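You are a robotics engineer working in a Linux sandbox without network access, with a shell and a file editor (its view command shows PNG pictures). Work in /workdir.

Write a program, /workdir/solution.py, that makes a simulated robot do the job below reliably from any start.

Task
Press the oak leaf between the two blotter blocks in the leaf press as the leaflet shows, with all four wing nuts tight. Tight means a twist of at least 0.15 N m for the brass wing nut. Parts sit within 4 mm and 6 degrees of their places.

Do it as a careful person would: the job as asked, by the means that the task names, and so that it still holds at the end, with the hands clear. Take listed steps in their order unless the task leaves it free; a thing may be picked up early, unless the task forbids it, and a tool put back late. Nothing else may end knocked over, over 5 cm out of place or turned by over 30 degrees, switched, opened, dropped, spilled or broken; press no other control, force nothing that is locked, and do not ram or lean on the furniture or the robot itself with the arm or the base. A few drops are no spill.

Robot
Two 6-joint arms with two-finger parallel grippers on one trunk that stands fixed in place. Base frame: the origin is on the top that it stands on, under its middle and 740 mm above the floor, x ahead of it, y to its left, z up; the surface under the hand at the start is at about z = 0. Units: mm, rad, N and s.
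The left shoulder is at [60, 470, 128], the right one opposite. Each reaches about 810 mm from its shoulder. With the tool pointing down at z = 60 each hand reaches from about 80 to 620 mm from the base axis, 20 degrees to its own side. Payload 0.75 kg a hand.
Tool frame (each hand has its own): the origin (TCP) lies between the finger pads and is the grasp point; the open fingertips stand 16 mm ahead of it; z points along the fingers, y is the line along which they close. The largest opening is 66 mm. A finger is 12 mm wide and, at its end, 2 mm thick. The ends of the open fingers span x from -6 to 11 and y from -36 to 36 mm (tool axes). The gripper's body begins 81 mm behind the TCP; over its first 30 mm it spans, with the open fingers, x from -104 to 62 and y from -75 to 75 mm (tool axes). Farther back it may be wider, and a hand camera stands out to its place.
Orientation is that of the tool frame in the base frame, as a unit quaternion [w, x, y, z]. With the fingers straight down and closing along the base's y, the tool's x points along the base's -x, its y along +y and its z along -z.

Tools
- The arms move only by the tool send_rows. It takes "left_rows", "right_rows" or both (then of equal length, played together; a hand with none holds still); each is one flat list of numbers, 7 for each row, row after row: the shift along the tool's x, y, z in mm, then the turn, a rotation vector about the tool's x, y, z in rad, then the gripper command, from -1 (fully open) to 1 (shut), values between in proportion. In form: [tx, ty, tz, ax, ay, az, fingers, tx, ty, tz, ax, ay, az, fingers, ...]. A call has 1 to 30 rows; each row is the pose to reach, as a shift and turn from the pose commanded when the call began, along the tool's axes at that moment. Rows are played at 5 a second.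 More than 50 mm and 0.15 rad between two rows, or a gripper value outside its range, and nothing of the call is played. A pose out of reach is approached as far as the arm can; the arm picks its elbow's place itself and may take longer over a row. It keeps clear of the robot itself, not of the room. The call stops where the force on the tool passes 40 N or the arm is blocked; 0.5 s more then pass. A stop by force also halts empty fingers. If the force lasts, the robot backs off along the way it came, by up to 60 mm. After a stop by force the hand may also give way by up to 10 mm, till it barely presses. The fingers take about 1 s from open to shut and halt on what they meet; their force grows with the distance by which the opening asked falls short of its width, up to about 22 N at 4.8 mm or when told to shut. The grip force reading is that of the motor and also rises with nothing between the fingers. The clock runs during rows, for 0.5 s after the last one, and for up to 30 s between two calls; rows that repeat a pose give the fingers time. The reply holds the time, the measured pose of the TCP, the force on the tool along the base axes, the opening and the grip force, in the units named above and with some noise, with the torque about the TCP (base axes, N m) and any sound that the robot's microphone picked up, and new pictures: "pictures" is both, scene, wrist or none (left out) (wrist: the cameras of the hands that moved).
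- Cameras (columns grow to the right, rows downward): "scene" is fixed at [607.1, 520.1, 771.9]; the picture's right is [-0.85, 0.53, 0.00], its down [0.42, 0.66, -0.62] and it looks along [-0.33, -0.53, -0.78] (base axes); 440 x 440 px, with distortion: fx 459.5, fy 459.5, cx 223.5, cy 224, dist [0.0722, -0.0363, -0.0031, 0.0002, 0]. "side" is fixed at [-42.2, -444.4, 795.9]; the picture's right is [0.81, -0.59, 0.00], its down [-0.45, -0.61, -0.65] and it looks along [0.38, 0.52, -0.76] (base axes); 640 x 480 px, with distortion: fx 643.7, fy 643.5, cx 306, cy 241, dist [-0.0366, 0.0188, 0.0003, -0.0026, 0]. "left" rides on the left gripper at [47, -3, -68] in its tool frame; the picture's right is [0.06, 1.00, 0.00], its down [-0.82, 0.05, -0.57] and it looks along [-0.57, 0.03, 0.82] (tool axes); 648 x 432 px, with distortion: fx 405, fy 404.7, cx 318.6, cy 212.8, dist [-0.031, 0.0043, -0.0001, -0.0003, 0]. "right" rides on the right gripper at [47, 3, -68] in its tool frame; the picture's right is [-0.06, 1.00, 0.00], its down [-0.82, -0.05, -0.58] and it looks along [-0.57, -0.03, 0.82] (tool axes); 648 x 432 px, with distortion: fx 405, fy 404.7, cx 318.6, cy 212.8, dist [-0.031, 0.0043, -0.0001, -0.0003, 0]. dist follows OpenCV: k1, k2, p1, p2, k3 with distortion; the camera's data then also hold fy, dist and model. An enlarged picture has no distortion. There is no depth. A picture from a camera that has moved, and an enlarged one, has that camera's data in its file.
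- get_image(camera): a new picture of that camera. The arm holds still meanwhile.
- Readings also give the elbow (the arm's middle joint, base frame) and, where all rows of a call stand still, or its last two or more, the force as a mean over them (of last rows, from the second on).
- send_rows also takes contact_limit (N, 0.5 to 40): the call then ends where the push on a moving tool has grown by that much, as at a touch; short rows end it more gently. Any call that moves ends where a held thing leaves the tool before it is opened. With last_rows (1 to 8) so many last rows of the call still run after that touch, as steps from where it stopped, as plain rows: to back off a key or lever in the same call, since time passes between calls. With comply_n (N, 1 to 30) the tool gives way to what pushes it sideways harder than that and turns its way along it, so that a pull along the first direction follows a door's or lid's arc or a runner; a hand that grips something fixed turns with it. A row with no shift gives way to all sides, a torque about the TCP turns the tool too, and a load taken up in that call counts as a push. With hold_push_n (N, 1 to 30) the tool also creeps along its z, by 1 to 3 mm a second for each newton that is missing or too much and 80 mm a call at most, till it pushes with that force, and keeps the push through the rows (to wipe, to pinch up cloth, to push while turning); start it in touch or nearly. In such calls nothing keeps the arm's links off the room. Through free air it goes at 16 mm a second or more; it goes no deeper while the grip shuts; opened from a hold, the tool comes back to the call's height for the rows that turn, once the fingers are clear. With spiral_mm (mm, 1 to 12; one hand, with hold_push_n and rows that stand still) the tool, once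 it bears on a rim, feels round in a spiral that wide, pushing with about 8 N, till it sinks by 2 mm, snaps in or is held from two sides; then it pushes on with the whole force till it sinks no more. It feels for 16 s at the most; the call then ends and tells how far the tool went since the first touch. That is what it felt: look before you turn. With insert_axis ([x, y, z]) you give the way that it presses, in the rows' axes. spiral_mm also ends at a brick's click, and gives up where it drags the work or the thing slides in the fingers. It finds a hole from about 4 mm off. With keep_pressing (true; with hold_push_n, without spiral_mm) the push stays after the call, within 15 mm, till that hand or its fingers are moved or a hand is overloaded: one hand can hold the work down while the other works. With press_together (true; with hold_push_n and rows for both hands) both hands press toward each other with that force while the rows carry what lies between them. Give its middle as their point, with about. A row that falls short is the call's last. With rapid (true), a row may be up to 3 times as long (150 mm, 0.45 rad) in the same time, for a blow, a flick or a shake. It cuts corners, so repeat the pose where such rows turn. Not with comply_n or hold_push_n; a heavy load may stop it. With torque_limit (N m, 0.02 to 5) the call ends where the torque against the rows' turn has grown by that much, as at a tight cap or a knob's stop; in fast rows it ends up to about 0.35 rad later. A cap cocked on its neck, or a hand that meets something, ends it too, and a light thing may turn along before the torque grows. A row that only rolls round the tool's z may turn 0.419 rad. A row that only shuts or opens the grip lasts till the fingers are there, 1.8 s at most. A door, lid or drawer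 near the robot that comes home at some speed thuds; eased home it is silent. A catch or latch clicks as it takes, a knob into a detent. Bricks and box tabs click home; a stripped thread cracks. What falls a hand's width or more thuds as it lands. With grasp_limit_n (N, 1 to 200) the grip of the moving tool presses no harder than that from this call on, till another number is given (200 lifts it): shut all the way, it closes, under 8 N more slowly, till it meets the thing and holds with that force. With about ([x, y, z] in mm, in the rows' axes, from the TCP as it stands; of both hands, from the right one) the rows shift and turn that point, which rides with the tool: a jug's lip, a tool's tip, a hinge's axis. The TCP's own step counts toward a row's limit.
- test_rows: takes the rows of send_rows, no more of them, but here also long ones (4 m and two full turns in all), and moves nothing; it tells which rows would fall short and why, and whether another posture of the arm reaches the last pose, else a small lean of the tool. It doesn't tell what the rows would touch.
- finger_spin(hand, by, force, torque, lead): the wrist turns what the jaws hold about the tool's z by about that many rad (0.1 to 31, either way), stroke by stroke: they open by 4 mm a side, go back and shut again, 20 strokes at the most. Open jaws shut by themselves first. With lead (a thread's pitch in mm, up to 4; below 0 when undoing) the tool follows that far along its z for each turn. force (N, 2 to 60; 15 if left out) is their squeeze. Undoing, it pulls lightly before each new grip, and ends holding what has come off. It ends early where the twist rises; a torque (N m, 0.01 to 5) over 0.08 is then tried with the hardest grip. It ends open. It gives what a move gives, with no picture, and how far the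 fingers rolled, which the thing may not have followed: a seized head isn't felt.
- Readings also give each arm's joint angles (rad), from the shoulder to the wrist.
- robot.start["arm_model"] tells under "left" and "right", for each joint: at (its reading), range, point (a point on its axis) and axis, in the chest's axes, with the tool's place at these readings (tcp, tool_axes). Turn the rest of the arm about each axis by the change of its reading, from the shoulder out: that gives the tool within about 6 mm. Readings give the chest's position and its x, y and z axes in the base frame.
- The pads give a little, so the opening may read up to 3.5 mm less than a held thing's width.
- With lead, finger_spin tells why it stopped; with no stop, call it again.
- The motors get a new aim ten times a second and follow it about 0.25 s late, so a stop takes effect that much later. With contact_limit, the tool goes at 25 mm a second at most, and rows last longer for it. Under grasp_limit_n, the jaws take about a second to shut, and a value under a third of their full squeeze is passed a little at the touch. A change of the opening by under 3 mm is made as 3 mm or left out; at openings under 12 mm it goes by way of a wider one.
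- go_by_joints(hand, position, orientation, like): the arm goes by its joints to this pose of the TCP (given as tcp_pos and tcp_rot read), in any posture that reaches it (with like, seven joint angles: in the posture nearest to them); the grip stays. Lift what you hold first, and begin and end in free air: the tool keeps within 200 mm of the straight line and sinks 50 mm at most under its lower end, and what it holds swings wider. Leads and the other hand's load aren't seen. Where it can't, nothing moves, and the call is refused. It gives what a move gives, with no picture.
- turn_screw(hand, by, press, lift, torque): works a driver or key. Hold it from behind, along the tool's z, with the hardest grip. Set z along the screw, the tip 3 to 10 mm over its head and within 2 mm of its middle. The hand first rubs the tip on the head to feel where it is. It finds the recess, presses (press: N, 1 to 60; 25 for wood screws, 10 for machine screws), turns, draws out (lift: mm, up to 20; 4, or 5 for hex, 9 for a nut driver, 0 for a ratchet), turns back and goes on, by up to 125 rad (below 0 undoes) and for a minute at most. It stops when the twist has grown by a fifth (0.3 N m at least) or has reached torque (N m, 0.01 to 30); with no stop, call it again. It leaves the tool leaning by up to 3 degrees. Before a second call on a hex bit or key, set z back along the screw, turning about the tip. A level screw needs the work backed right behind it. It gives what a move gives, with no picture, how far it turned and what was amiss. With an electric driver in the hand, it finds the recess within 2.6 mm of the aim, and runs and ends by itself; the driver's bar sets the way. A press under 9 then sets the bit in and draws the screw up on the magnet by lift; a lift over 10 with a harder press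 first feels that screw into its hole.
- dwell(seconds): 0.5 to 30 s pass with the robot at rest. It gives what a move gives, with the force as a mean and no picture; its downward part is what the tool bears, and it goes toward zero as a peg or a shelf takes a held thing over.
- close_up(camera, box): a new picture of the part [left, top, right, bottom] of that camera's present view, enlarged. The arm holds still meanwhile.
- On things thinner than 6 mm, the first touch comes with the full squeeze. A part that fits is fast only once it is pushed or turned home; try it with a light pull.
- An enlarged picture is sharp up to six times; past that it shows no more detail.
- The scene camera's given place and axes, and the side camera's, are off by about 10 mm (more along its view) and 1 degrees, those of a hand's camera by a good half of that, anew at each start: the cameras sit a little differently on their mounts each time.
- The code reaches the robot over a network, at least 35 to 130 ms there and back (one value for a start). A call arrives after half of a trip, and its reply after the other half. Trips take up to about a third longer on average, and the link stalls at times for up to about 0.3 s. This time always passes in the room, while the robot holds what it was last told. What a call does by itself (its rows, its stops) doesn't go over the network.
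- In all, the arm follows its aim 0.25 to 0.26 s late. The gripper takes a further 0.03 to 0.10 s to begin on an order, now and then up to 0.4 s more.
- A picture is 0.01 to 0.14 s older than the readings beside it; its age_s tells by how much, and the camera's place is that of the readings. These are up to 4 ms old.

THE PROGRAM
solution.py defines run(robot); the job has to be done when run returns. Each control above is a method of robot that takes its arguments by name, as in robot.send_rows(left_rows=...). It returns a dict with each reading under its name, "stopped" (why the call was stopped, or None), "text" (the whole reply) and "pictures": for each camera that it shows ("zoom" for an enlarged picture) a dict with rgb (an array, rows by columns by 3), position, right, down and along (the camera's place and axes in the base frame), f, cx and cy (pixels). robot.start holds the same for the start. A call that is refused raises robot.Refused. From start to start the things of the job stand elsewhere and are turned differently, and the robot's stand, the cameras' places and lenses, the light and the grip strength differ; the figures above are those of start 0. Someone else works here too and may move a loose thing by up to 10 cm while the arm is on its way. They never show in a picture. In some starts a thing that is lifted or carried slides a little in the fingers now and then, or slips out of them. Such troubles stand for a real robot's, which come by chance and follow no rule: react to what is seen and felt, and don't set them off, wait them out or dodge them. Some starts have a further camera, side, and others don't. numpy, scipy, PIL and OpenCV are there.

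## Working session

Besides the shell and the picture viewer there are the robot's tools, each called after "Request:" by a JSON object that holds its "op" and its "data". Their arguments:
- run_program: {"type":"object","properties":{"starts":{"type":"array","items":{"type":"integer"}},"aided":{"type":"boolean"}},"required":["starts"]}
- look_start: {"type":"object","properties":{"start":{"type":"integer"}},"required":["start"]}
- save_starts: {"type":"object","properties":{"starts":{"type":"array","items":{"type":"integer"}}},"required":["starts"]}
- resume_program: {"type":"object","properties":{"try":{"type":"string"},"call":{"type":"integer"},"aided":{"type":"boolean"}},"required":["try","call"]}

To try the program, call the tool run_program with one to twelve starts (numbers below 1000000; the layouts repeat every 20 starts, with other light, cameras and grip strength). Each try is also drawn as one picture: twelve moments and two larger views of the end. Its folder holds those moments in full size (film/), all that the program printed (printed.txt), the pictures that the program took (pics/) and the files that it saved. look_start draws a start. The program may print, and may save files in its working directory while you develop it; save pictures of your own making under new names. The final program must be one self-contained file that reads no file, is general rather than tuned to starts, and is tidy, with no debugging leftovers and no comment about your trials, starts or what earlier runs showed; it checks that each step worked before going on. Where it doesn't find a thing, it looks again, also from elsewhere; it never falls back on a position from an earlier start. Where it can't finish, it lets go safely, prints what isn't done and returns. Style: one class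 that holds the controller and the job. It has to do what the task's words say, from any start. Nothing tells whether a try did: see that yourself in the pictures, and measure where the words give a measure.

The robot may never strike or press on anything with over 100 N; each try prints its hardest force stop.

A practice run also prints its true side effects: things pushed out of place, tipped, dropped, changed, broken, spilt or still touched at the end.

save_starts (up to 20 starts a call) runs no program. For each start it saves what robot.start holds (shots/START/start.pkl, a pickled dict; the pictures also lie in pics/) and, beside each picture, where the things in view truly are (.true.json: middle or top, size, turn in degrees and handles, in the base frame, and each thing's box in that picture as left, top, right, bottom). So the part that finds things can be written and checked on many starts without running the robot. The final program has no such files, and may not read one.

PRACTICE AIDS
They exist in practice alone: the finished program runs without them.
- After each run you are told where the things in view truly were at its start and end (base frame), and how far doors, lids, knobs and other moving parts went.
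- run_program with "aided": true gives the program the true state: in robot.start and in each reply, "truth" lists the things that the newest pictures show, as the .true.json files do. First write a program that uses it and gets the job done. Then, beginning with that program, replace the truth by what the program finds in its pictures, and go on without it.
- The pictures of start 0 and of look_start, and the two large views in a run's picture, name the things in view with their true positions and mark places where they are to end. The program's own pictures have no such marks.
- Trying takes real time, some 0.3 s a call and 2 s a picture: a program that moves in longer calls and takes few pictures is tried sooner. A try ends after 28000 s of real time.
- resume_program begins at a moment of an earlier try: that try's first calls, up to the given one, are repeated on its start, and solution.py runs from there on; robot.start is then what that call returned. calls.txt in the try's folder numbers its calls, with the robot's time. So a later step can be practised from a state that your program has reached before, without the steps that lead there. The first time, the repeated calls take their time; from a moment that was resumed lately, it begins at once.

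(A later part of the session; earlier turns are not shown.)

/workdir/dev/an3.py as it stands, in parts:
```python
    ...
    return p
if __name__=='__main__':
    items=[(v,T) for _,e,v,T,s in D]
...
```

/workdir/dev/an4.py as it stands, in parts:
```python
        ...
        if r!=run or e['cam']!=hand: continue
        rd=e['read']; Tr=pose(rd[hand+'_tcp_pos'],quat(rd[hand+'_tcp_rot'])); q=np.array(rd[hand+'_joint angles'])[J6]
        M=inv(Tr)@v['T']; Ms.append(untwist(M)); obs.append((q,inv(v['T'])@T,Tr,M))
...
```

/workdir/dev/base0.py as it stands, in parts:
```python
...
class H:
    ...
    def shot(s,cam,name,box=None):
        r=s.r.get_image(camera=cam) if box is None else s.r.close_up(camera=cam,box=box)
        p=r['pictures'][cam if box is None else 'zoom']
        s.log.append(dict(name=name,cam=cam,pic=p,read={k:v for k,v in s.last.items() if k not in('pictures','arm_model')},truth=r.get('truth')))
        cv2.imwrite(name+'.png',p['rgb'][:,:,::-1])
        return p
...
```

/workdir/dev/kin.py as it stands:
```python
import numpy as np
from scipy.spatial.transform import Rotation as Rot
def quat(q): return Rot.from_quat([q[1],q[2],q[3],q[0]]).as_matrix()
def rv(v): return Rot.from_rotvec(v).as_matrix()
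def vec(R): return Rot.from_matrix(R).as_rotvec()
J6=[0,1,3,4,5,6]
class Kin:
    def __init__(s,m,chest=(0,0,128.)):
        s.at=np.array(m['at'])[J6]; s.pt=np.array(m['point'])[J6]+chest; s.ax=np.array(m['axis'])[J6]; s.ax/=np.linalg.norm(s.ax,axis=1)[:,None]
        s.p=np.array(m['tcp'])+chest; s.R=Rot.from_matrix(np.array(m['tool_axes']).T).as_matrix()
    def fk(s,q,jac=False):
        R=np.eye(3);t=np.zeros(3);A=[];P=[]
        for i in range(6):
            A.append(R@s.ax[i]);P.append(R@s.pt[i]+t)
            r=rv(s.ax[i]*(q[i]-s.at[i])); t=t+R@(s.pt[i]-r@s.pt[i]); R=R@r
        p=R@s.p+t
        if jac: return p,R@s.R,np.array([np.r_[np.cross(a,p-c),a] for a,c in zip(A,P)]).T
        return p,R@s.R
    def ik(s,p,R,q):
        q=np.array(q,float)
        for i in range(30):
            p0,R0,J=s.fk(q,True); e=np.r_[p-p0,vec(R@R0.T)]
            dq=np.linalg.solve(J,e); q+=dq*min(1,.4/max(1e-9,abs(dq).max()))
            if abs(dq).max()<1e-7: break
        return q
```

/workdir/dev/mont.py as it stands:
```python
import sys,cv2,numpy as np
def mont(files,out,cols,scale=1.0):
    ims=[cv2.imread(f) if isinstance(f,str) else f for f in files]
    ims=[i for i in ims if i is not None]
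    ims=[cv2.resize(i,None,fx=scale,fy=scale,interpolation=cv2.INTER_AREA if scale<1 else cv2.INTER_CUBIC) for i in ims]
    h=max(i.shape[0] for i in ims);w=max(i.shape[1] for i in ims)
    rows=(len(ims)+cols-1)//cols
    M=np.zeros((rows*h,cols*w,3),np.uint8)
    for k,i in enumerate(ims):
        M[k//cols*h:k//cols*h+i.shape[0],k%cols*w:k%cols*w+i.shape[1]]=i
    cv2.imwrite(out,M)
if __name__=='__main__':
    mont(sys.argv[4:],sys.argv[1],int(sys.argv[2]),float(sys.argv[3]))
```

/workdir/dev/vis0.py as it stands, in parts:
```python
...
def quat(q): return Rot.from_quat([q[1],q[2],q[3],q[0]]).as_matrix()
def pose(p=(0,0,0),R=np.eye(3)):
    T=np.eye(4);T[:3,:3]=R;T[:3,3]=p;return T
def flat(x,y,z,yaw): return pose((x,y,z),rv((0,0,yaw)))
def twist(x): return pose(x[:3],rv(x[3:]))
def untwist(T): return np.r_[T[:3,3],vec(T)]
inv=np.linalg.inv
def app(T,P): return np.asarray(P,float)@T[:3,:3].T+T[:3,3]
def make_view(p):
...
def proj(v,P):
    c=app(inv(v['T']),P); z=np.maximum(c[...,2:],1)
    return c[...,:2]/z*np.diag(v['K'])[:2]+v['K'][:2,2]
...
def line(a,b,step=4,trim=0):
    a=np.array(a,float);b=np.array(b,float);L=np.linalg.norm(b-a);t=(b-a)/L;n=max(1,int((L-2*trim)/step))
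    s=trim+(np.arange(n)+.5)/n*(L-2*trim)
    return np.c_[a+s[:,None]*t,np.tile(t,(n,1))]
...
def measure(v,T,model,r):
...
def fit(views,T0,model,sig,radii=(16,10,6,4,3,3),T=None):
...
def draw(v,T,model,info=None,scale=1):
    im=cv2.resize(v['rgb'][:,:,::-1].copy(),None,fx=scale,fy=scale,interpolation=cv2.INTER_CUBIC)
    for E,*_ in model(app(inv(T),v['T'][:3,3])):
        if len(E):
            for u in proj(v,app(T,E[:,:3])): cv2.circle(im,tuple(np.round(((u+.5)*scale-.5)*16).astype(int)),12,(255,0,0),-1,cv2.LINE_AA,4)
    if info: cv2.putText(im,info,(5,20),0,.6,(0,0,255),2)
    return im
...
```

View /workdir/dev/m1.png

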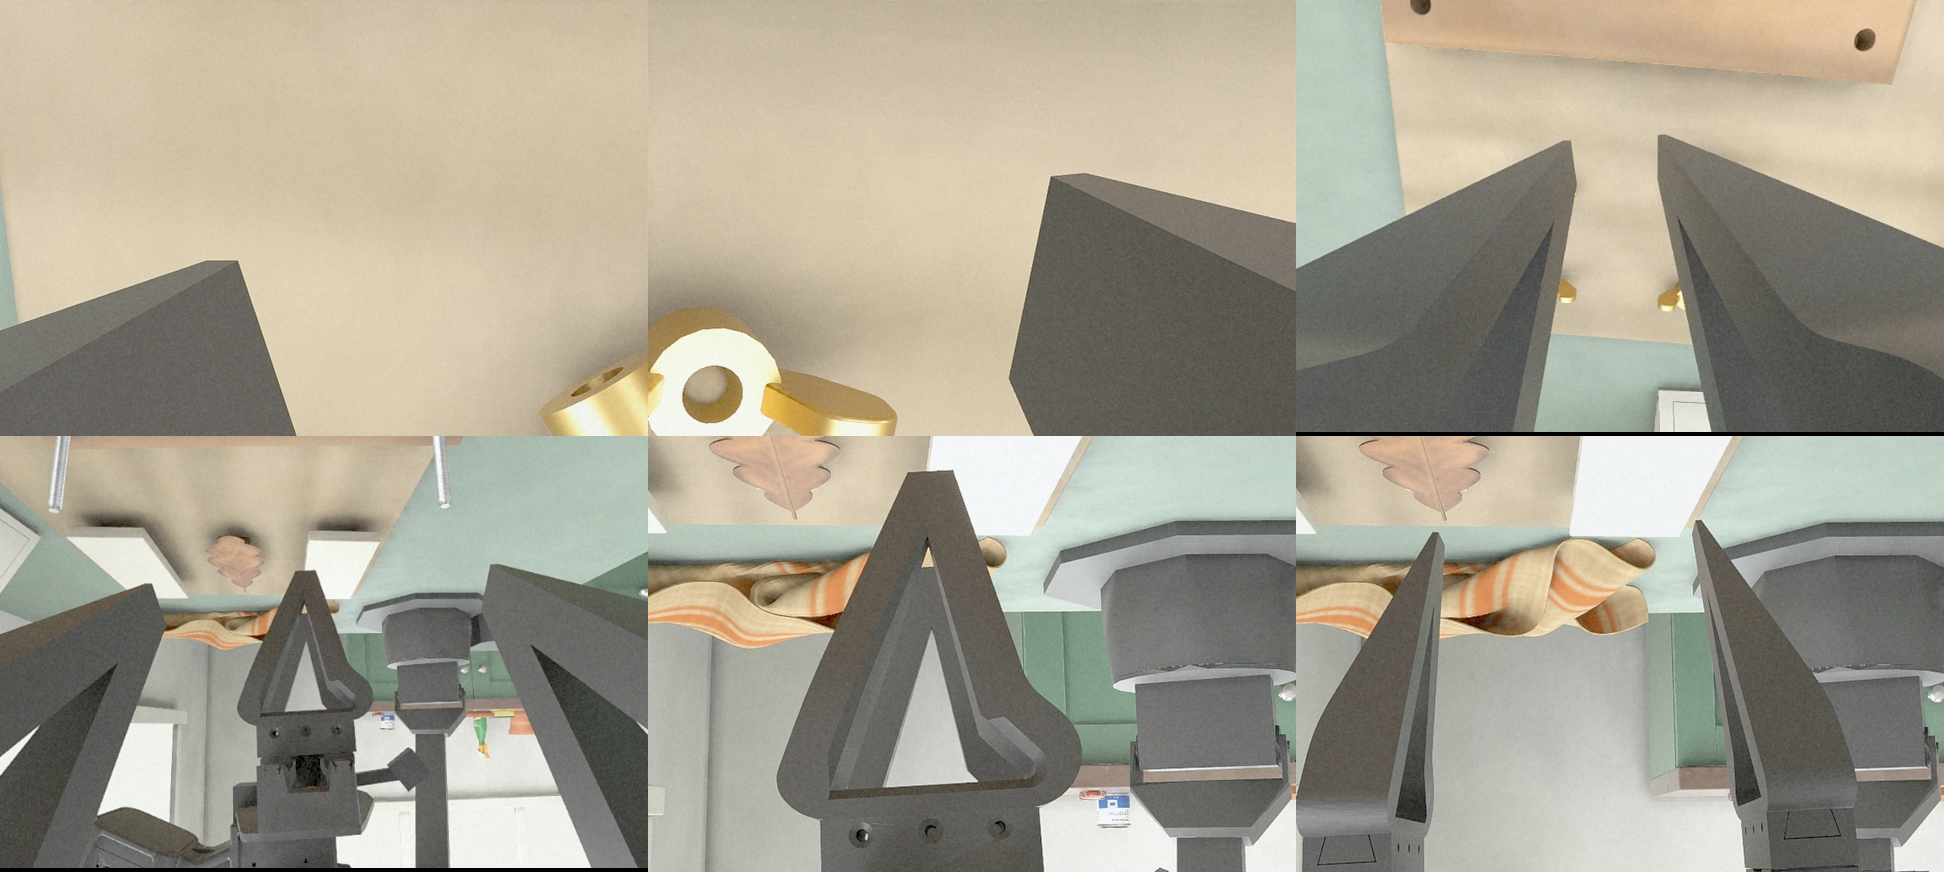

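```bash
cd /workdir; cat > dev/an5.py <<'E'
import sys,pickle; sys.path.insert(0,'/workdir/dev')
from vis0 import *; from mont import mont
import an3
def finger_model(gap,x0=2.5,w=4.8,c=0.,t=1.7,a=.36,b=.36,a2=.36,b2=.07,L=35):
    def m(eye):
        out=[]
        for s in(1,-1):
            y=gap/2+c
            P=np.array([[x0+w+a*L,y+t+b*L,16-L],[x0+w,y+t,16],[x0+w,y,16],[x0-w,y,16],[x0-w-a2*L,y+b2*L,16-L]])*[1,s,1]
            if s<0:P=P[::-1]
            for p,q,n in zip(P,P[1:],(24,2,16,24)[::s]):
                f=(np.arange(n)+.5)/n*.9+.05; out.append(np.c_[p+f[:,None]*(q-p),np.tile((q-p)/np.linalg.norm(q-p),(n,1))])
        return [(np.vstack(out),'step',(-1,0,0),.15)]
    return m
if __name__=='__main__':
  items=[]
  for i in range(20):
    s=pickle.load(open(f'shots/{i}/start.pkl','rb'))
    for h in('left','right'):
        items.append((make_view(s['pictures'][h]),pose(s[h+'_tcp_pos'],quat(s[h+'_tcp_rot'])),s[h+'_finger_gap']))
  n0=len(items)
  for e in pickle.load(open('runs/006_start11/log.pkl','rb')):
    if '_g' in e['name']:
        h=e['cam'];s=e['read']; items.append((make_view(e['pic']),pose(s[h+'_tcp_pos'],quat(s[h+'_tcp_rot'])),s[h+'_finger_gap']))
  sig=[4,4,4,.007,.007,.007]
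  p=dict(w=4.8,c=0.,t=1.7,a=.36,b=.36,a2=.36,b2=.07)
  Ts=[]
  for v,T0,g in items:
      best=max((fit([v],T0,finger_model(g),sig,(30,20,12,6,4,3),T=T0@twist([dx,dy,0,0,0,0])) for dx in(-4,4) for dy in(-4,4)),key=lambda r:r[1]['score'])
      Ts.append(best[0])
  from scipy.optimize import least_squares
  from scipy.sparse import lil_matrix
  grp=list(range(n0))+[n0+(k%2) for k in range(len(items)-n0)]
  X=np.array([untwist(inv(items[grp.index(k)][1])@Ts[grp.index(k)]) for k in range(n0+2)]); pv=np.array(list(p.values()))
  for it in range(5):
      Ms=[]
      for (v,T0,g),k in zip(items,grp):
          mod=finger_model(g,2.5,*pv); M=measure(v,T0@twist(X[k]),mod,[12,6,4,3,3][it]); E0=mod(0)[0][0]
          Ms.append((M,np.argmin(np.linalg.norm(M[:,None,:3]-E0[None,:,:3],axis=2),1)))
      def res(z):
          pv=z[:7];X=z[7:].reshape(-1,6);o=[]
          for (v,T0,g),k,(M,idx) in zip(items,grp,Ms):
              E=finger_model(g,2.5,*pv)(0)[0][0][idx]; o.append(((proj(v,app(T0@twist(X[k]),E[:,:3]))-M[:,3:5])*M[:,5:7]).sum(1)*M[:,7]/2)
          return np.concatenate(o+[(X/sig).ravel()/2])
      S=lil_matrix((sum(len(m[0]) for m in Ms)+X.size,7+X.size));r=0
      for k,(M,_) in zip(grp,Ms): S[r:r+len(M),:7]=1;S[r:r+len(M),7+6*k:13+6*k]=1;r+=len(M)
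      for j in range(X.size):S[r+j,7+j]=1
      s=least_squares(res,np.r_[pv,X.ravel()],jac_sparsity=S,loss='soft_l1',f_scale=.5,x_scale=np.r_[[1,1,1,.03,.03,.03,.03],np.tile(sig,len(X))],max_nfev=15)
      pv=s.x[:7];X=s.x[7:].reshape(-1,6); print(np.round(pv,3).tolist(),np.median(abs(s.fun))*2)
  print('mean',X.mean(0)[:3],np.degrees(X.mean(0)[3:]),'std',X.std(0)[:3],np.degrees(X.std(0)[3:])); print('max',abs(X).max(0))
  for k in(12,13,22,23,40,41):
      v,T0,g=items[grp.index(k)]; M=inv(T0)@v['T']; x=untwist(inv(M)@inv(twist(X[k]))@M); print(k,'cam err',x[:3],np.degrees(x[3:]))
  mont([draw(items[j][0],items[j][1]@twist(X[grp[j]]),finger_model(items[j][2],2.5,*pv)) for j in(0,5,20,44,47,49)],'dev/m1.png',3)
E
time python3 dev/an5.py
```

```text
[4.904, -0.056, -1.235, 0.243, 0.745, 0.361, 0.098] 0.2795102894841204
[4.99, -0.049, 1.866, 0.2, 0.439, 0.362, 0.101] 0.15279719361747085
[4.974, -0.093, 1.689, 0.208, 0.419, 0.369, 0.105] 0.10402572010998945
[4.98, -0.05, 1.649, 0.206, 0.424, 0.364, 0.102] 0.09374935814251852
[4.979, -0.034, 1.642, 0.206, 0.425, 0.362, 0.101] 0.0994770594750063
mean [ 2.03 -0.65 -0.94] [0.04 0.02 0.11] std [4.24 3.07 6.31] [0.57 0.46 0.47]
max [10.32  9.46 18.45  0.05  0.03  0.03]
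12 cam err [2.38 1.64 8.2 ] [-0.01  0.49  0.25]
13 cam err [ 2.96 -0.42 -3.46] [-0.01  0.38  0.32]
22 cam err [  5.44  10.89 -12.25] [ 1.86  0.14 -2.  ]
23 cam err [ 1.21 -2.26 12.97] [-0.55 -0.8  -0.16]
40 cam err [8.68 4.39 3.96] [ 0.7   0.36 -0.16]
41 cam err [ 0.44 -2.02 13.23] [-0.32 -0.49 -0.15]
real	0m48.395s
user	0m47.033s
sys	0m1.844s
```

View /workdir/dev/m1.png

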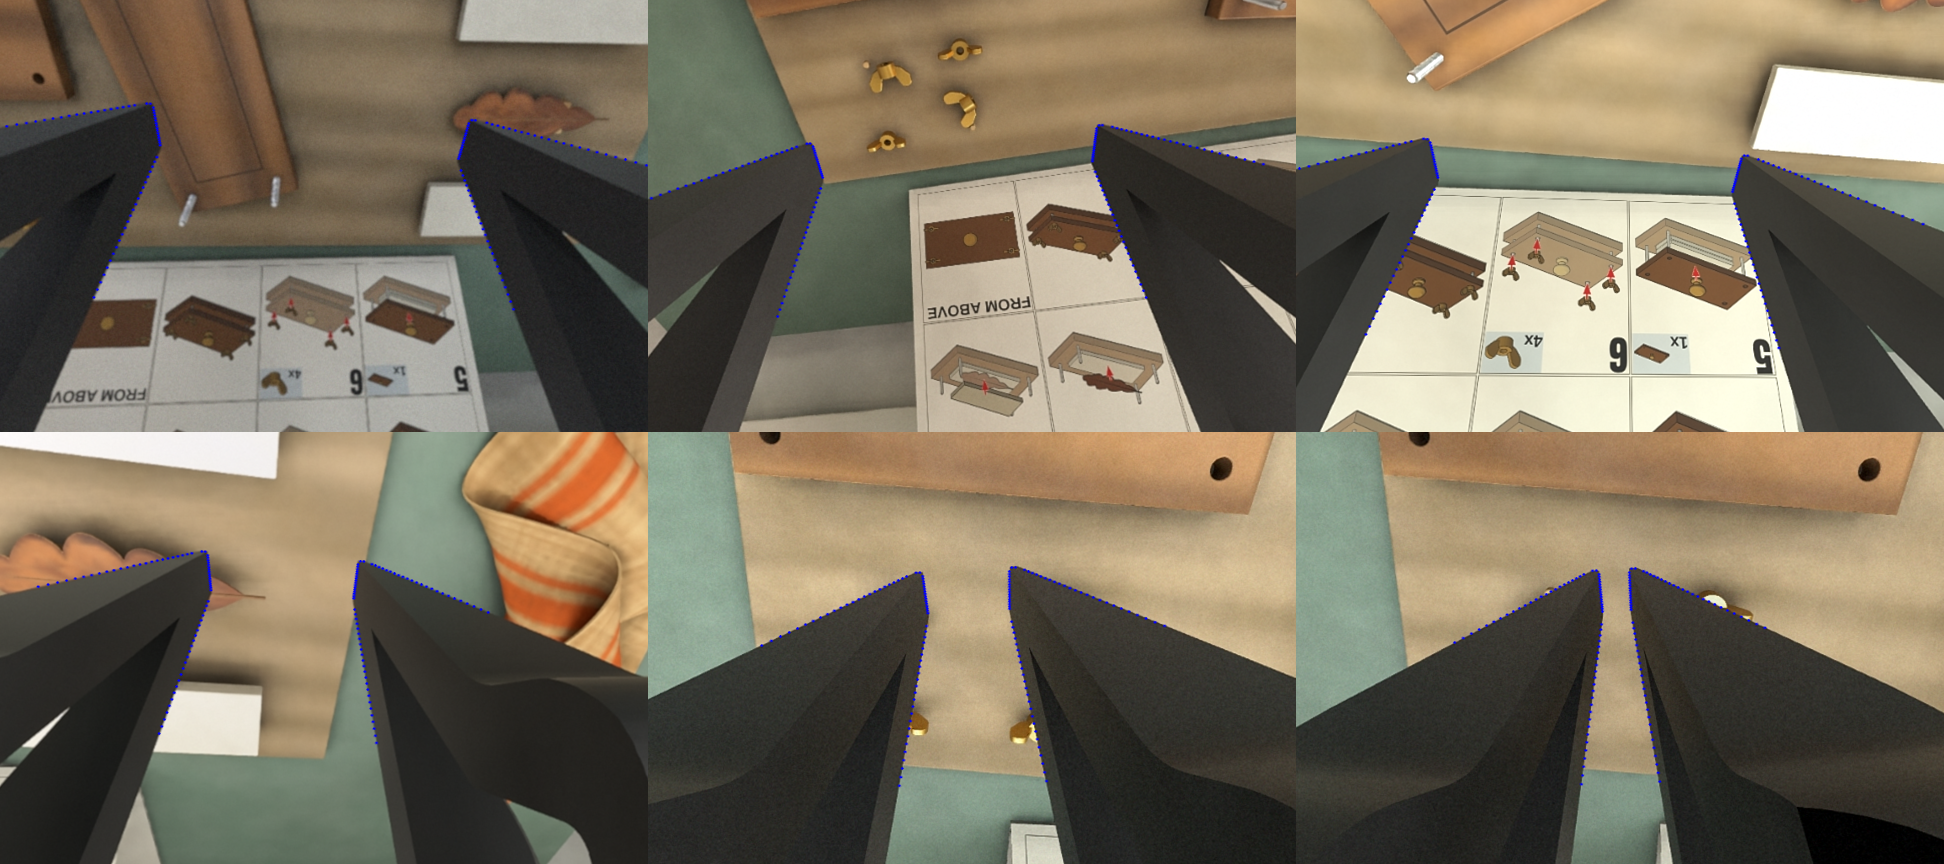

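```bash
cd /workdir; cat > dev/an6.py <<'E'
import sys,pickle; sys.path.insert(0,'/workdir/dev')
from kin import *
np.set_printoptions(precision=1,suppress=True,linewidth=200)
for run in('004_start6','004_start3'):
  am,data=pickle.load(open(f'runs/{run}/data.pkl','rb'))
  for hand in('left','right'):
    K=Kin(am[hand]); prev=None; rows=[]; bad=False
    for cmd,r,tag in data:
        q=np.array(r[hand+'_joint angles'])[J6]
        p,R,J=K.fk(q,True); qc=K.ik(*cmd[hand],q)
        if isinstance(tag,str) and tag=='joints': bad=False;prev=None
        if qc[2]<.62 or abs(qc-q).max()>.07: bad=True
        w=p-R[:,2]*199.7
        if prev is not None and not bad: rows.append(np.r_[q-prev,(qc-q),np.hypot(*(w-K.pt[1])[:2]),q[1],q[2],0 if isinstance(tag,str) else tag[2]])
        prev=q
    A=np.array(rows); print(run,hand,len(A))
    for j in range(6):
        m=abs(A[:,j])>.004; d=np.sign(A[m,j]); rr=(A[m,12]-450)/100
        X=np.c_[1+0*d,d,rr,d*rr,d*(A[m,15]>0),d*np.minimum(abs(A[m,j]),.1)*10]; y=A[m,6+j]*1000
        c=np.linalg.lstsq(X,y,rcond=None)[0]; print('   j',j,m.sum(),'centre,band,centre/100mm,band/100mm,hold,size',c,'rms',(y-X@c).std().round(1))
E
python3 dev/an6.py
cat > dev/an7.py <<'E'
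import sys,pickle; sys.path.insert(0,'/workdir/dev')
from vis0 import *; from kin import Kin,J6
from an5 import finger_model
from scipy.optimize import least_squares
D=pickle.load(open('dev/basefits.pkl','rb'))
for run,(bx,by,yaw) in (('005_start6',(245,-1,31)),('005_start11',(277,-8,1))):
  am=pickle.load(open(f'runs/{run}/am.pkl','rb')); B=flat(bx,by,29,np.radians(yaw))
  for hand in('left','right'):
    K=Kin(am[hand]); obs=[]; Ms=[]; vs=[]
    for r,e,v,T,s in D:
        if r!=run or e['cam']!=hand: continue
        rd=e['read']; Tr=pose(rd[hand+'_tcp_pos'],quat(rd[hand+'_tcp_rot'])); q=np.array(rd[hand+'_joint angles'])[J6]
        Ms.append(untwist(inv(Tr)@v['T'])); obs.append((q,inv(v['T'])@T,v['T'])); v=dict(v); v['free']=v['free']*0+1; vs.append(v)
    M=twist(np.median(Ms,0))
    obs=[(K.ik((C@inv(M))[:3,3],(C@inv(M))[:3,:3],q),CT) for q,CT,C in obs]
    def res(x,full=False):
        o=[]
        for q,CT in obs:
            p,R,J=K.fk(q,True); g=J[2]/300
            T=pose(*K.fk(q+x[:6]-x[12:18]*g-x[24:30]*np.sign(g)))@M@twist(x[6:12])@CT
            o.append(untwist(inv(B@twist(x[18:24]))@T))
        o=np.array(o)
        if full: return o
        return np.r_[(o/[.3,.3,.4,.002,.002,.0015]).ravel(),x/pri]
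    for cs,bl in((1e-6,1e-6),(.01,.003)):
        pri=np.array([.05]*6+[7]*3+[.01]*3+[cs]*6+[.4,.4,3,1e-4,1e-4,.007]+[1e-6,1e-6,1e-6,bl,bl,1e-6])
        s=least_squares(res,np.zeros(30),x_scale=pri); x=s.x; o=res(x,True)
        Mt=M@twist(x[6:12])
        for v in vs: v['T']=Mt
        mod=finger_model(66,2.5,4.98,-.03,1.65,.206,.425,.362,.101)
        T,i=fit(vs[:6],np.eye(4),mod,[5,5,5,1e-3,1e-3,1e-3],(30,20,12,6,4,3))
        print(run,hand,'off',np.degrees(x[:6]),'sag',np.degrees(x[13:17]),'bl',np.degrees(x[27:29]),'z',x[20].round(1),'rms',o[:,:3].std(0),np.degrees(o[:,3:].std(0)),'tip',T[:3,3],round(i['score'],2))
E
python3 dev/an7.py
```

```text
004_start6 left 176
   j 0 87 centre,band,centre/100mm,band/100mm,hold,size [ 0.5  2.6  1.8 -0.2  1.7 -4.4] rms 7.8
   j 1 75 centre,band,centre/100mm,band/100mm,hold,size [-16.9  12.6  -3.9   2.4  -0.6  -0. ] rms 2.3
   j 2 90 centre,band,centre/100mm,band/100mm,hold,size [-9.1  8.8 -1.8 -0.1 -0.7  0.7] rms 3.7
   j 3 84 centre,band,centre/100mm,band/100mm,hold,size [-0.7  3.7 -1.4 -0.  -1.2 -1.3] rms 4.5
   j 4 103 centre,band,centre/100mm,band/100mm,hold,size [ 0.6  3.3 -0.7 -0.8  0.2 -0. ] rms 4.0
   j 5 98 centre,band,centre/100mm,band/100mm,hold,size [ 0.5  2.5  0.9 -0.3  0.6 -1.8] rms 4.5
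004_start6 right 150
   j 0 69 centre,band,centre/100mm,band/100mm,hold,size [-0.8  3.4 -0.7 -0.  -0.4 -0.5] rms 1.9
   j 1 56 centre,band,centre/100mm,band/100mm,hold,size [-17.4  12.8  -4.7   3.1  -0.2   0.4] rms 2.9
   j 2 77 centre,band,centre/100mm,band/100mm,hold,size [-7.7  5.3  0.  -0.2  0.2  3. ] rms 3.4
   j 3 78 centre,band,centre/100mm,band/100mm,hold,size [ 0.6  2.2  1.  -0.2 -1.1  2. ] rms 2.8
   j 4 86 centre,band,centre/100mm,band/100mm,hold,size [ 0.3  2.2  0.3 -0.8 -0.1  2.5] rms 3.0
   j 5 75 centre,band,centre/100mm,band/100mm,hold,size [-0.3  2.8 -0.3  0.5  0.   1.1] rms 3.1
004_start3 left 176
   j 0 81 centre,band,centre/100mm,band/100mm,hold,size [ 0.1  2.2  0.6 -0.4  0.3  0.1] rms 3.3
   j 1 80 centre,band,centre/100mm,band/100mm,hold,size [-17.6  13.2  -4.7   3.6  -1.    2. ] rms 3.1
   j 2 99 centre,band,centre/100mm,band/100mm,hold,size [-7.4  7.3 -0.8  0.6 -1.7  3.1] rms 4.9
   j 3 82 centre,band,centre/100mm,band/100mm,hold,size [ 0.4  3.1 -0.4  0.1 -1.4  1.4] rms 3.1
   j 4 108 centre,band,centre/100mm,band/100mm,hold,size [-0.   3.8 -0.4  0.5 -0.5  1.3] rms 3.5
   j 5 99 centre,band,centre/100mm,band/100mm,hold,size [-0.8  2.9 -0.7  0.7  0.3  2.1] rms 3.5
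004_start3 right 150
   j 0 64 centre,band,centre/100mm,band/100mm,hold,size [-0.7  2.2 -0.7 -0.7 -0.  -0.2] rms 2.0
   j 1 59 centre,band,centre/100mm,band/100mm,hold,size [-17.8  11.9  -4.8   1.9  -1.3   2.3] rms 2.8
   j 2 75 centre,band,centre/100mm,band/100mm,hold,size [-8.9  5.8 -0.3 -0.8 -1.4  3.7] rms 4.0
   j 3 76 centre,band,centre/100mm,band/100mm,hold,size [ 1.3  2.5  1.   0.8 -1.7  3.6] rms 2.6
   j 4 81 centre,band,centre/100mm,band/100mm,hold,size [ 2.1  2.4  1.  -0.7 -0.6  3.1] rms 3.5
   j 5 76 centre,band,centre/100mm,band/100mm,hold,size [-1.   1.6 -0.6 -0.7  0.4  1.5] rms 3.2
005_start6 left off [ 1.36 -0.13 -0.22 -3.21 -0.33 -0.63] sag [-0. -0. -0. -0.] bl [-0. -0.] z 4.1 rms [0.23 0.23 0.51] [0.22 0.14 0.07] tip [ 1.86  0.3  -1.35] 0.99
005_start6 left off [ 1.28  0.43  0.23 -3.14 -0.55 -0.68] sag [-0.39 -0.31 -0.54 -0.66] bl [-0.03 -0.05] z 6.4 rms [0.24 0.25 0.43] [0.17 0.13 0.08] tip [ 2.05  0.22 -4.42] 0.99
005_start6 right off [ 1.95  0.05 -0.18 -2.64 -2.43 -2.96] sag [ 0. -0.  0. -0.] bl [ 0. -0.] z 1.2 rms [0.25 0.35 0.57] [0.2  0.16 0.07] tip [2.81 0.91 0.29] 0.99
005_start6 right off [ 1.95 -0.11  0.63 -2.64 -2.46 -3.01] sag [ 0.01 -0.68 -0.19  0.37] bl [ 0.02 -0.01] z 2.2 rms [0.29 0.32 0.48] [0.2  0.16 0.07] tip [ 2.96  0.87 -0.36] 0.99
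005_start11 left off [ 0.5   0.29  0.47 -2.9  -0.12  2.9 ] sag [-0.  0. -0. -0.] bl [-0. -0.] z -0.9 rms [0.3  0.35 0.53] [0.16 0.19 0.09] tip [ 2.04 -1.25 -1.25] 0.99
005_start11 left off [ 0.47  0.63 -0.12 -2.88 -0.2   2.87] sag [-0.15  0.58 -0.41 -0.96] bl [-0.03 -0.01] z 0.2 rms [0.31 0.33 0.42] [0.16 0.19 0.1 ] tip [ 2.02 -1.29 -2.96] 0.99
005_start11 right off [-1.35 -0.07 -0.12  1.02  2.61 -5.1 ] sag [-0.  0. -0. -0.] bl [-0. -0.] z 0.4 rms [0.21 0.27 0.59] [0.19 0.21 0.08] tip [1.9  0.32 1.83] 0.99
005_start11 right off [-1.35  0.66 -0.8   1.07  2.6  -5.04] sag [-0.34  0.56 -1.18 -1.35] bl [-0.01 -0.  ] z 2.9 rms [0.2  0.28 0.49] [0.17 0.15 0.07] tip [ 2.07  0.35 -1.71] 0.99
```

```bash
cd /workdir
cat > p1_geom.py <<'E'
"""Press the oak leaf between two blotters in the leaf press and tighten its four wing nuts.

All poses are 4 x 4 matrices in the base frame, in mm and rad. The readings of the arms are off
by degrees, so the program first calibrates each arm and its camera on the press base. Every
part is then located by fitting its edges to pictures of the hand cameras.
"""
from types import SimpleNamespace

import cv2
import numpy as np
from numpy.linalg import inv, norm
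from scipy.optimize import least_squares
from scipy.spatial.transform import Rotation

# ---------------------------------------------------------------------------------- poses


def pose(position=(0, 0, 0), rotation=np.eye(3)):
    T = np.eye(4)
    T[:3, :3], T[:3, 3] = rotation, position
    return T


def shift(x=0., y=0., z=0.):
    return pose((x, y, z))


def turn(x=0., y=0., z=0.):
    return pose(rotation=cv2.Rodrigues(np.array([x, y, z], float))[0])


def twist(six):
    """The pose with this shift and rotation vector."""
    return shift(*six[:3]) @ turn(*six[3:])


def untwist(T):
    return np.r_[T[:3, 3], Rotation.from_matrix(T[:3, :3]).as_rotvec()]


def level(x, y, z, yaw):
    return shift(x, y, z) @ turn(z=yaw)


def yaw_of(T):
    return np.arctan2(T[1, 0] - T[0, 1], T[0, 0] + T[1, 1])


def tilt_of(T):
    return np.arccos(np.clip(T[2, 2], -1, 1))


def wrap(angle, period=2 * np.pi):
    return (angle + period / 2) % period - period / 2


def apply(T, points):
    return np.asarray(points, float) @ T[:3, :3].T + T[:3, 3]


DOWN = turn(y=np.pi)  # fingers down, the camera looking along x

# ----------------------------------------------------------------------------- kinematics

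JOINTS = [0, 1, 3, 4, 5, 6]  # the entries of a reading that are real joints


def make_arm(name, start):
    """An arm's geometry with all joints at zero, and its state."""
    model = start["arm_model"][name]
    at, points, axes, limits = (np.array(model[key], float)[JOINTS]
                                for key in ("at", "point", "axis", "range"))
    T, home_points, signs = shift(*start["chest position"]), [], []
    for angle, point, axis, along in zip(at, points, axes, (2, 1, 1, 0, 1, 0)):
        home_points.append(apply(T, point))
        signs.append(np.sign((T[:3, :3] @ axis)[along]))
        T = T @ shift(*point) @ turn(*-angle * axis / norm(axis)) @ shift(*-point)
    tool = T @ pose(model["tcp"], np.transpose(model["tool_axes"]))
    _, shoulder, elbow, _, wrist, _ = home_points
    return SimpleNamespace(
        name=name, side=np.sign(shoulder[1]), sign=np.array(signs), limits=limits.T,
        shoulder=shoulder, upper=(elbow - shoulder) * [1, 0, 1], fore=norm(wrist - elbow),
        hand=pose((norm(tool[:3, 3] - wrist), 0, 0), tool[:3, :3].round()),
        q=at, offset=np.zeros(6), slack=np.zeros(6), grip=-1., gap=66.)


def forward(arm, q):
    a = q * arm.sign
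    return (shift(*arm.shoulder) @ turn(z=a[0]) @ turn(y=a[1]) @ shift(*arm.upper) @ turn(y=a[2])
            @ shift(arm.fore) @ turn(x=a[3]) @ turn(y=a[4]) @ turn(x=a[5]) @ arm.hand)


def inverse(arm, T, like, stretch=1.):
    """The joint angles nearest to `like` that reach T within this share of the full stretch."""
    wrist = T @ inv(arm.hand)
    d = wrist[:3, 3] - arm.shoulder
    span, upper = norm(d), norm(arm.upper)
    if not 150 < span < stretch * (upper + arm.fore):
        return None
    rise = np.arctan2(d[2], norm(d[:2]))
    upper_rise = rise + np.arccos((span**2 + upper**2 - arm.fore**2) / (2 * span * upper))
    fore_rise = rise - np.arccos((span**2 + arm.fore**2 - upper**2) / (2 * span * arm.fore))
    heading, lean = np.arctan2(d[1], d[0]), np.arctan2(arm.upper[2], arm.upper[0]) - upper_rise
    W = turn(y=fore_rise) @ turn(z=-heading) @ wrist
    options = []
    for s in (1, -1):
        q = arm.sign * [heading, lean, -fore_rise - lean, np.arctan2(s * W[1, 0], -s * W[2, 0]),
                        s * np.arccos(np.clip(W[0, 0], -1, 1)), np.arctan2(s * W[0, 1], s * W[0, 2])]
        if abs(q[3]) < 2.2:
            options.append(q)
    return min(options, key=lambda q: norm((q - like)[3:5]))


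def droop(arm, q):
    """How far each joint rests from its command: the middle and half the width of the dead band."""
    a = q * arm.sign
    lever = (apply(turn(y=a[1]), arm.upper)[0] + arm.fore * np.cos(a[1] + a[2]) - 450) / 100
    return (np.array([0, -17.5 - 4.5 * lever, -8.5, 0, 0, 0]) / 1000,
            np.array([2.2, 11.8 + 2.6 * lever, 6.2, 2.4, 2.6, 2.2]) / 1000)

E
cat > p2_vision.py <<'E'

# --------------------------------------------------------------------------------- vision
# A model maps the camera's place, in the part's frame, to groups of edge samples. A sample is a
# point and its tangent. A group also says what its edges look like: a "step" towards the inside,
# "any" step or a dark "line", in which mix of brightness, redness and yellowness, and how strong.


def make_view(picture):
    """A picture without distortion, as brightness, redness and yellowness."""
    K = np.array([[picture["f"], 0, picture["cx"]],
                  [0, picture.get("fy", picture["f"]), picture["cy"]], [0, 0, 1]])
    rgb = picture["rgb"]
    if "dist" in picture:
        maps = cv2.initUndistortRectifyMap(K, np.array(picture["dist"], float), None, K,
                                           rgb.shape[1::-1], cv2.CV_32FC1)
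        rgb = cv2.remap(rgb, *maps, cv2.INTER_CUBIC, borderMode=cv2.BORDER_REPLICATE)
    axes = np.transpose([picture["right"], picture["down"], picture["along"]])
    log = np.log(cv2.GaussianBlur(rgb.astype(np.float32), (0, 0), .7) + 10)
    return SimpleNamespace(
        K=K, T=pose(picture["position"], Rotation.from_matrix(axes).as_matrix()), rgb=rgb,
        tones=np.dstack([log.mean(2), log[..., 0] - log[..., 1], log[..., 1] - log[..., 2]]),
        free=np.ones(rgb.shape[:2], np.uint8))


def project(view, points):
    seen = apply(inv(view.T), points)
    return seen[..., :2] / np.maximum(seen[..., 2:], 1) * np.diag(view.K)[:2] + view.K[:2, 2]


def on_plane(view, pixel, z):
    """Where the ray of this pixel comes down to the height z."""
    ray = view.T[:3, :3] @ inv(view.K) @ [*pixel, 1]
    return view.T[:3, 3] + ray * (z - view.T[2, 3]) / ray[2]


def sample(image, pixels):
    return cv2.remap(image, pixels.astype(np.float32), None, cv2.INTER_LINEAR,
                     borderMode=cv2.BORDER_REPLICATE)


def visible(view, pixels):
    return cv2.remap(view.free, pixels.astype(np.float32), None, cv2.INTER_NEAREST) > 0


def hide(view, points, margin=3):
    """Mark what the convex hull of these points covers as unusable."""
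    hull = cv2.convexHull(project(view, points).clip(-5000, 5000).round().astype(np.int32))
    cv2.fillConvexPoly(view.free, hull, 0)
    cv2.polylines(view.free, [hull], True, 0, 2 * margin)


def along(corners, step, closed=True):
    """Edge samples along a polygon."""
    corners = np.asarray(corners, float)
    corners = np.vstack([corners, corners[:1]]) if closed else corners
    sides = np.diff(corners, axis=0)
    lengths = norm(sides, axis=1) + 1e-9
    ends = np.cumsum(lengths)
    count = max(1, round(ends[-1] / step))
    s = (np.arange(count) + .5) * ends[-1] / count
    k = np.searchsorted(ends, s)
    tangents = sides[k] / lengths[k, None]
    return np.hstack([corners[k + 1] - (ends[k] - s)[:, None] * tangents, tangents])


def rectangle(a, b, z=0.):
    return np.array([[a, b, z], [-a, b, z], [-a, -b, z], [a, -b, z]], float)


def circle(radius, z, centre=(0, 0), count=20):
    angles = np.arange(count) * 2 * np.pi / count
    return np.c_[centre[0] + radius * np.cos(angles), centre[1] + radius * np.sin(angles),
                 np.full(count, z)]


def silhouette(solids, eye, step):
    """Edge samples around a union of convex solids, each given by its corners."""
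    ahead = np.vstack(solids).mean(0) - eye
    ahead /= norm(ahead)
    right = np.cross(ahead, np.eye(3)[np.argmin(abs(ahead))])
    axes = np.array([right, np.cross(ahead, right), ahead * norm(right)]).T

    def flatten(points):
        seen = (points - eye) @ axes
        return 1000 * seen[:, :2] / seen[:, 2:]

    rims = [solid[cv2.convexHull(flatten(solid).astype(np.float32), clockwise=True,
                                 returnPoints=False)[:, 0]] for solid in solids]
    edges = []
    for rim in rims:
        samples = along(rim, step)
        for other in rims:
            if other is not rim:
                corners = flatten(other)
                sides = np.roll(corners, -1, 0) - corners
                d = flatten(samples[:, :3])[:, None] - corners
                outside = (sides[:, 0] * d[..., 1] - sides[:, 1] * d[..., 0]) / norm(sides, axis=1)
                samples = samples[outside.max(1) > 1]
        edges.append(samples)
    return np.vstack(edges)


def find_edges(view, T, model, reach):
    """Rows of a model point, the pixel where its edge shows, the edge's normal and a weight."""
    found = []
    steps = np.arange(-reach - 3, reach + 4.)
    for samples, kind, mix, strength in model(apply(inv(T), view.T[:3, 3])):
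        if not len(samples):
            continue
        pixels = project(view, apply(T, samples[:, :3]))
        tangents = project(view, apply(T, samples[:, :3] + .1 * samples[:, 3:])) - pixels
        tangents /= norm(tangents, axis=1, keepdims=True) + 1e-12
        normals = tangents[:, ::-1] * [1, -1]
        grid = pixels[:, None] + steps[:, None] * normals[:, None]
        tones = sum(sample(view.tones, grid + k * tangents[:, None]) for k in (-1, 0, 1)) / 3 * mix
        if kind == "line":
            score = ((tones[:, 6:] + tones[:, :-6]) / 2 - tones[:, 3:-3]).sum(2)
        else:
            rise = tones[:, 4:-2] - tones[:, 2:-4]
            score = rise.sum(2) if kind == "step" else norm(rise, axis=2)
        free = visible(view, grid)
        free = free[:, 1:-5] & free[:, 5:-1]
        peak = (score[:, 1:-1] >= score[:, 2:]) & (score[:, 1:-1] >= score[:, :-2]) & free[:, 1:-1]
        rating = np.where(peak, score[:, 1:-1], 0) * np.exp(-.5 * (steps[4:-4] / reach)**2)
        i, j = np.arange(len(samples)), 1 + rating.argmax(1)
        before, best, after = score[i, j - 1], score[i, j], score[i, j + 1]
        offset = steps[3 + j] + np.clip((before - after) / 2
                                        / np.minimum(before - 2 * best + after, -1e-9), -.5, .5)
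        weight = np.clip(best / strength - .3, 0, 1) * peak[i, j - 1]
        rows = np.c_[samples[:, :3], pixels + offset[:, None] * normals, normals, weight]
        found.append(rows[free[:, reach]])
    return np.vstack(found)


def fit(views, model, guess, spread, reaches=(16, 10, 6, 4, 3, 3), begin=None):
    """Fit a model's edges to the views. `spread` is how unsure the guess is, along its axes."""
    T, prior = guess if begin is None else begin, 1 / np.square(spread)
    for reach in reaches:
        edges = [find_edges(view, T, model, reach) for view in views]

        def misses(T):
            return np.concatenate([((project(view, apply(T, rows[:, :3])) - rows[:, 3:5])
                                    * rows[:, 5:7]).sum(1) for view, rows in zip(views, edges)])

        strength = np.concatenate([rows[:, 7] for rows in edges])
        miss, step, away = misses(T), np.zeros(6), untwist(inv(guess) @ T)
        J = np.transpose([(misses(T @ twist(d)) - miss) / d.sum()
                          for d in np.diag([1e-2] * 3 + [1e-4] * 3)])
        for scale in np.maximum(reach / np.array([1.5, 3, 5, 5]), .6):
            weight = strength / (1 + ((miss + J @ step) / scale)**2)**2 / scale**2
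            information = (J.T * weight) @ J
            step = -np.linalg.solve(information + np.diag(prior), J.T @ (weight * miss) + prior * away)
        T = T @ twist(step)
    support = strength[abs(misses(T)) < 1.3].sum()
    return SimpleNamespace(T=T, support=support, share=support / max(len(miss), 1),
                           information=information)


def candidates(view, model, z, count, period=np.pi):
    """The level poses at the height z at which the model's edges show best."""
    cell = 1.5
    X, Y = np.meshgrid(np.arange(60, 560, cell), np.arange(-480, 500, cell))
    pixels = project(view, np.dstack([X, Y, np.full_like(X, z)]))
    free = cv2.erode(visible(view, pixels).astype(np.uint8), np.ones((5, 5))) > 0
    free &= norm(np.dstack([X, Y]) - view.T[:2, 3], axis=2) < 2.2 * (view.T[2, 3] - z)
    if not free.any():
        return []
    crop = np.ix_(free.any(1), free.any(0))
    X, Y, free = X[crop], Y[crop], free[crop]
    tones = cv2.GaussianBlur(sample(view.tones, pixels[crop]), (0, 0), .7)
    angles, pad = np.arange(24) * np.pi / 12, 45
    groups = []
    for samples, kind, mix, strength in model(np.array([0, 0, 1e4])):
        samples = samples[abs(samples[:, 2]) < 10]
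        dy, dx = np.gradient(tones * np.float32(mix), axis=(0, 1))
        maps = []
        for c, s in zip(np.cos(angles, dtype=np.float32), np.sin(angles, dtype=np.float32)):
            rise, cross = c * dx + s * dy, c * dy - s * dx
            if kind == "line":
                gy, gx = np.gradient(rise.sum(2))
                score = 6 * (c * gx + s * gy) - 4 * abs(c * gy - s * gx)
            elif kind == "step":
                score = 2 * (rise.sum(2) - abs(cross.sum(2)))
            else:
                score = 2 * (norm(rise, axis=2) - norm(cross, axis=2))
            score = cv2.dilate(np.clip(score / strength, 0, 1) * free, np.ones((4, 4)))
            score = cv2.GaussianBlur(np.where(free, score, .3).astype(np.float32), (0, 0), 1.5)
            maps.append(np.pad(score[::2, ::2], pad, constant_values=.3))
        groups.append((samples, maps))
    yaws = np.arange(0, period, np.pi / 36)
    rows, columns = X[::2, ::2].shape
    votes = np.zeros((len(yaws), rows, columns), np.float32)
    for vote, yaw in zip(votes, yaws):
        for samples, maps in groups:
            places = (apply(turn(z=yaw), samples[:, :3]) / (2 * cell)).round().astype(int) + pad
            bins = ((np.arctan2(samples[:, 3], -samples[:, 4]) + yaw) / angles[1]).round()
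            for (i, j, _), k in zip(places, bins.astype(int) % 24):
                vote += maps[k][j:j + rows, i:i + columns]
    best = []
    for _ in range(count):
        k, j, i = np.unravel_index(votes.argmax(), votes.shape)
        best.append(level(X[2 * j, 2 * i], Y[2 * j, 2 * i], z, yaws[k]))
        votes[abs(wrap(yaws - yaws[k], period)) < .3, max(j - 6, 0):j + 7, max(i - 6, 0):i + 7] = 0
    return best

E
cat > dev/lib.py <<'E'
import sys,pickle,json,glob,os; sys.path.insert(0,'/workdir/dev')
from mont import mont
for f in sorted(glob.glob('/workdir/p[0-9]_*.py')): exec(compile(open(f).read(),f,'exec'))
np.set_printoptions(precision=2,suppress=True,linewidth=180)
def quat(q): return Rotation.from_quat([q[1],q[2],q[3],q[0]]).as_matrix()
def draw(v,items,info=None,scale=1):
    im=cv2.resize(v.rgb[:,:,::-1].copy(),None,fx=scale,fy=scale,interpolation=cv2.INTER_CUBIC)
    for (T,model),col in zip(items,[(255,0,0),(0,0,255),(0,160,0),(255,0,255)]*9):
      for E,*_ in model(apply(inv(T),v.T[:3,3])):
        if len(E):
            for u in project(v,apply(T,E[:,:3])).clip(-999,9999): cv2.circle(im,tuple(np.round(((u+.5)*scale-.5)*16).astype(int)),12,col,-1,cv2.LINE_AA,4)
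    if info: cv2.putText(im,info,(5,20),0,.6,(0,0,255),2)
    return im
E
cat > dev/an8.py <<'E'
exec(open('/workdir/dev/lib.py').read())
# calibrated views for run 005
D=pickle.load(open('dev/basefits.pkl','rb')); out={}
for run,(bx,by,yaw),st in (('005_start6',(245,-1,31),6),('005_start11',(277,-8,1),11)):
  s=pickle.load(open(f'shots/{st}/start.pkl','rb')); s['arm_model']=pickle.load(open(f'runs/{run}/am.pkl','rb')); B=level(bx,by,30,np.radians(yaw))
  L=pickle.load(open(f'runs/{run}/log.pkl','rb'))
  for hand in('left','right'):
    arm=make_arm(hand,s); M=inv(forward(arm,arm.q))@make_view(s['pictures'][hand]).T
    obs=[];dq=[]
    for r,e,v,T,sc in D:
        if r!=run or e['cam']!=hand: continue
        q0=np.array(e['read'][hand+'_joint angles'])[JOINTS]; q=inverse(arm,v['T']@inv(M),q0); dq.append(q-q0); obs.append((q,inv(v['T'])@T))
    print(run,hand,arm.sign,arm.upper,arm.fore,arm.hand[0,3],'dq mrad',np.mean(dq,0)*1e3,np.std(dq,0)*1e3)
    pri=np.array([.03,.008,.008,.05,.05,.05]+[7]*3+[.01]*3+[.4,.4,.5,1e-4,1e-4,.007])
    def res(x): return np.r_[np.ravel([untwist(inv(B@twist(x[12:]))@forward(arm,q+x[:6])@M@twist(x[6:12])@CT)/[.3,.3,.4,.002,.002,.0015] for q,CT in obs]),x/pri]
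    x=least_squares(res,np.zeros(18),x_scale=pri).x
    for e in L:
        if e['cam']==hand:
            v=make_view(e['pic']); q=inverse(arm,v.T@inv(M),np.array(e['read'][hand+'_joint angles'])[JOINTS]); v.tool=forward(arm,q+x[:6]); v.T=v.tool@M@twist(x[6:12]); out[st,e['name']]=v
pickle.dump(out,open('dev/views005.pkl','wb'))
def rectify(v,T,ext,s):  # plane z=0 of T
    X,Y=np.meshgrid(np.arange(ext[0],ext[1],1/s),np.arange(ext[3],ext[2],-1/s))
    im=sample(v.rgb,project(v,apply(T,np.dstack([X,Y,0*X]))))[:,:,::-1].copy()
    g=5 if s>8 else 10
    for x in range(ext[0],ext[1],g): cv2.line(im,(int((x-ext[0])*s),0),(int((x-ext[0])*s),9999),(255,0,0) if x else (0,0,255),1)
    for y in range(ext[2],ext[3],g): cv2.line(im,(0,int((ext[3]-y)*s)),(9999,int((ext[3]-y)*s)),(255,0,0) if y else (0,0,255),1)
    return im
N=level(328,-212,9,np.radians(-93)); P=level(221,-247,33,np.radians(-93))
mont([rectify(out[11,'nut_o1_z0'],N@turn(x=np.pi/2),(-25,25,-10,30),12),rectify(out[11,'nut_top_z0'],N@shift(z=10),(-25,25,-20,20),12),rectify(out[11,'plate_o2_z0'],P@turn(x=np.pi/2),(-25,25,-5,35),12),
 rectify(out[6,'leaf_top'],level(300,225,23,-np.pi/2),(-80,70,-40,40),4)],'dev/m1.png',2)
E
python3 dev/an8.py
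```

```text
005_start6 left [-1.  1.  1.  1.  1.  1.] [ 59.58  -0.   300.02] 299.9645979065381 199.73204892371157 dq mrad [-295.26  349.82 -686.65 1163.96 -278.13 1338.47] [ 211.35  353.95  650.21  915.93  326.21 1129.75]Traceback (most recent call last):
  File "/workdir/dev/an8.py", line 19, in <module>
    v=make_view(e['pic']); q=inverse(arm,v.T@inv(M),np.array(e['read'][hand+'_joint angles'])[JOINTS]); v.tool=forward(arm,q+x[:6]); v.T=v.tool@M@twist(x[6:12]); out[st,e['name']]=v
                                                                                                                           ~^~~~~~
TypeError: unsupported operand type(s) for +: 'NoneType' and 'float'
```

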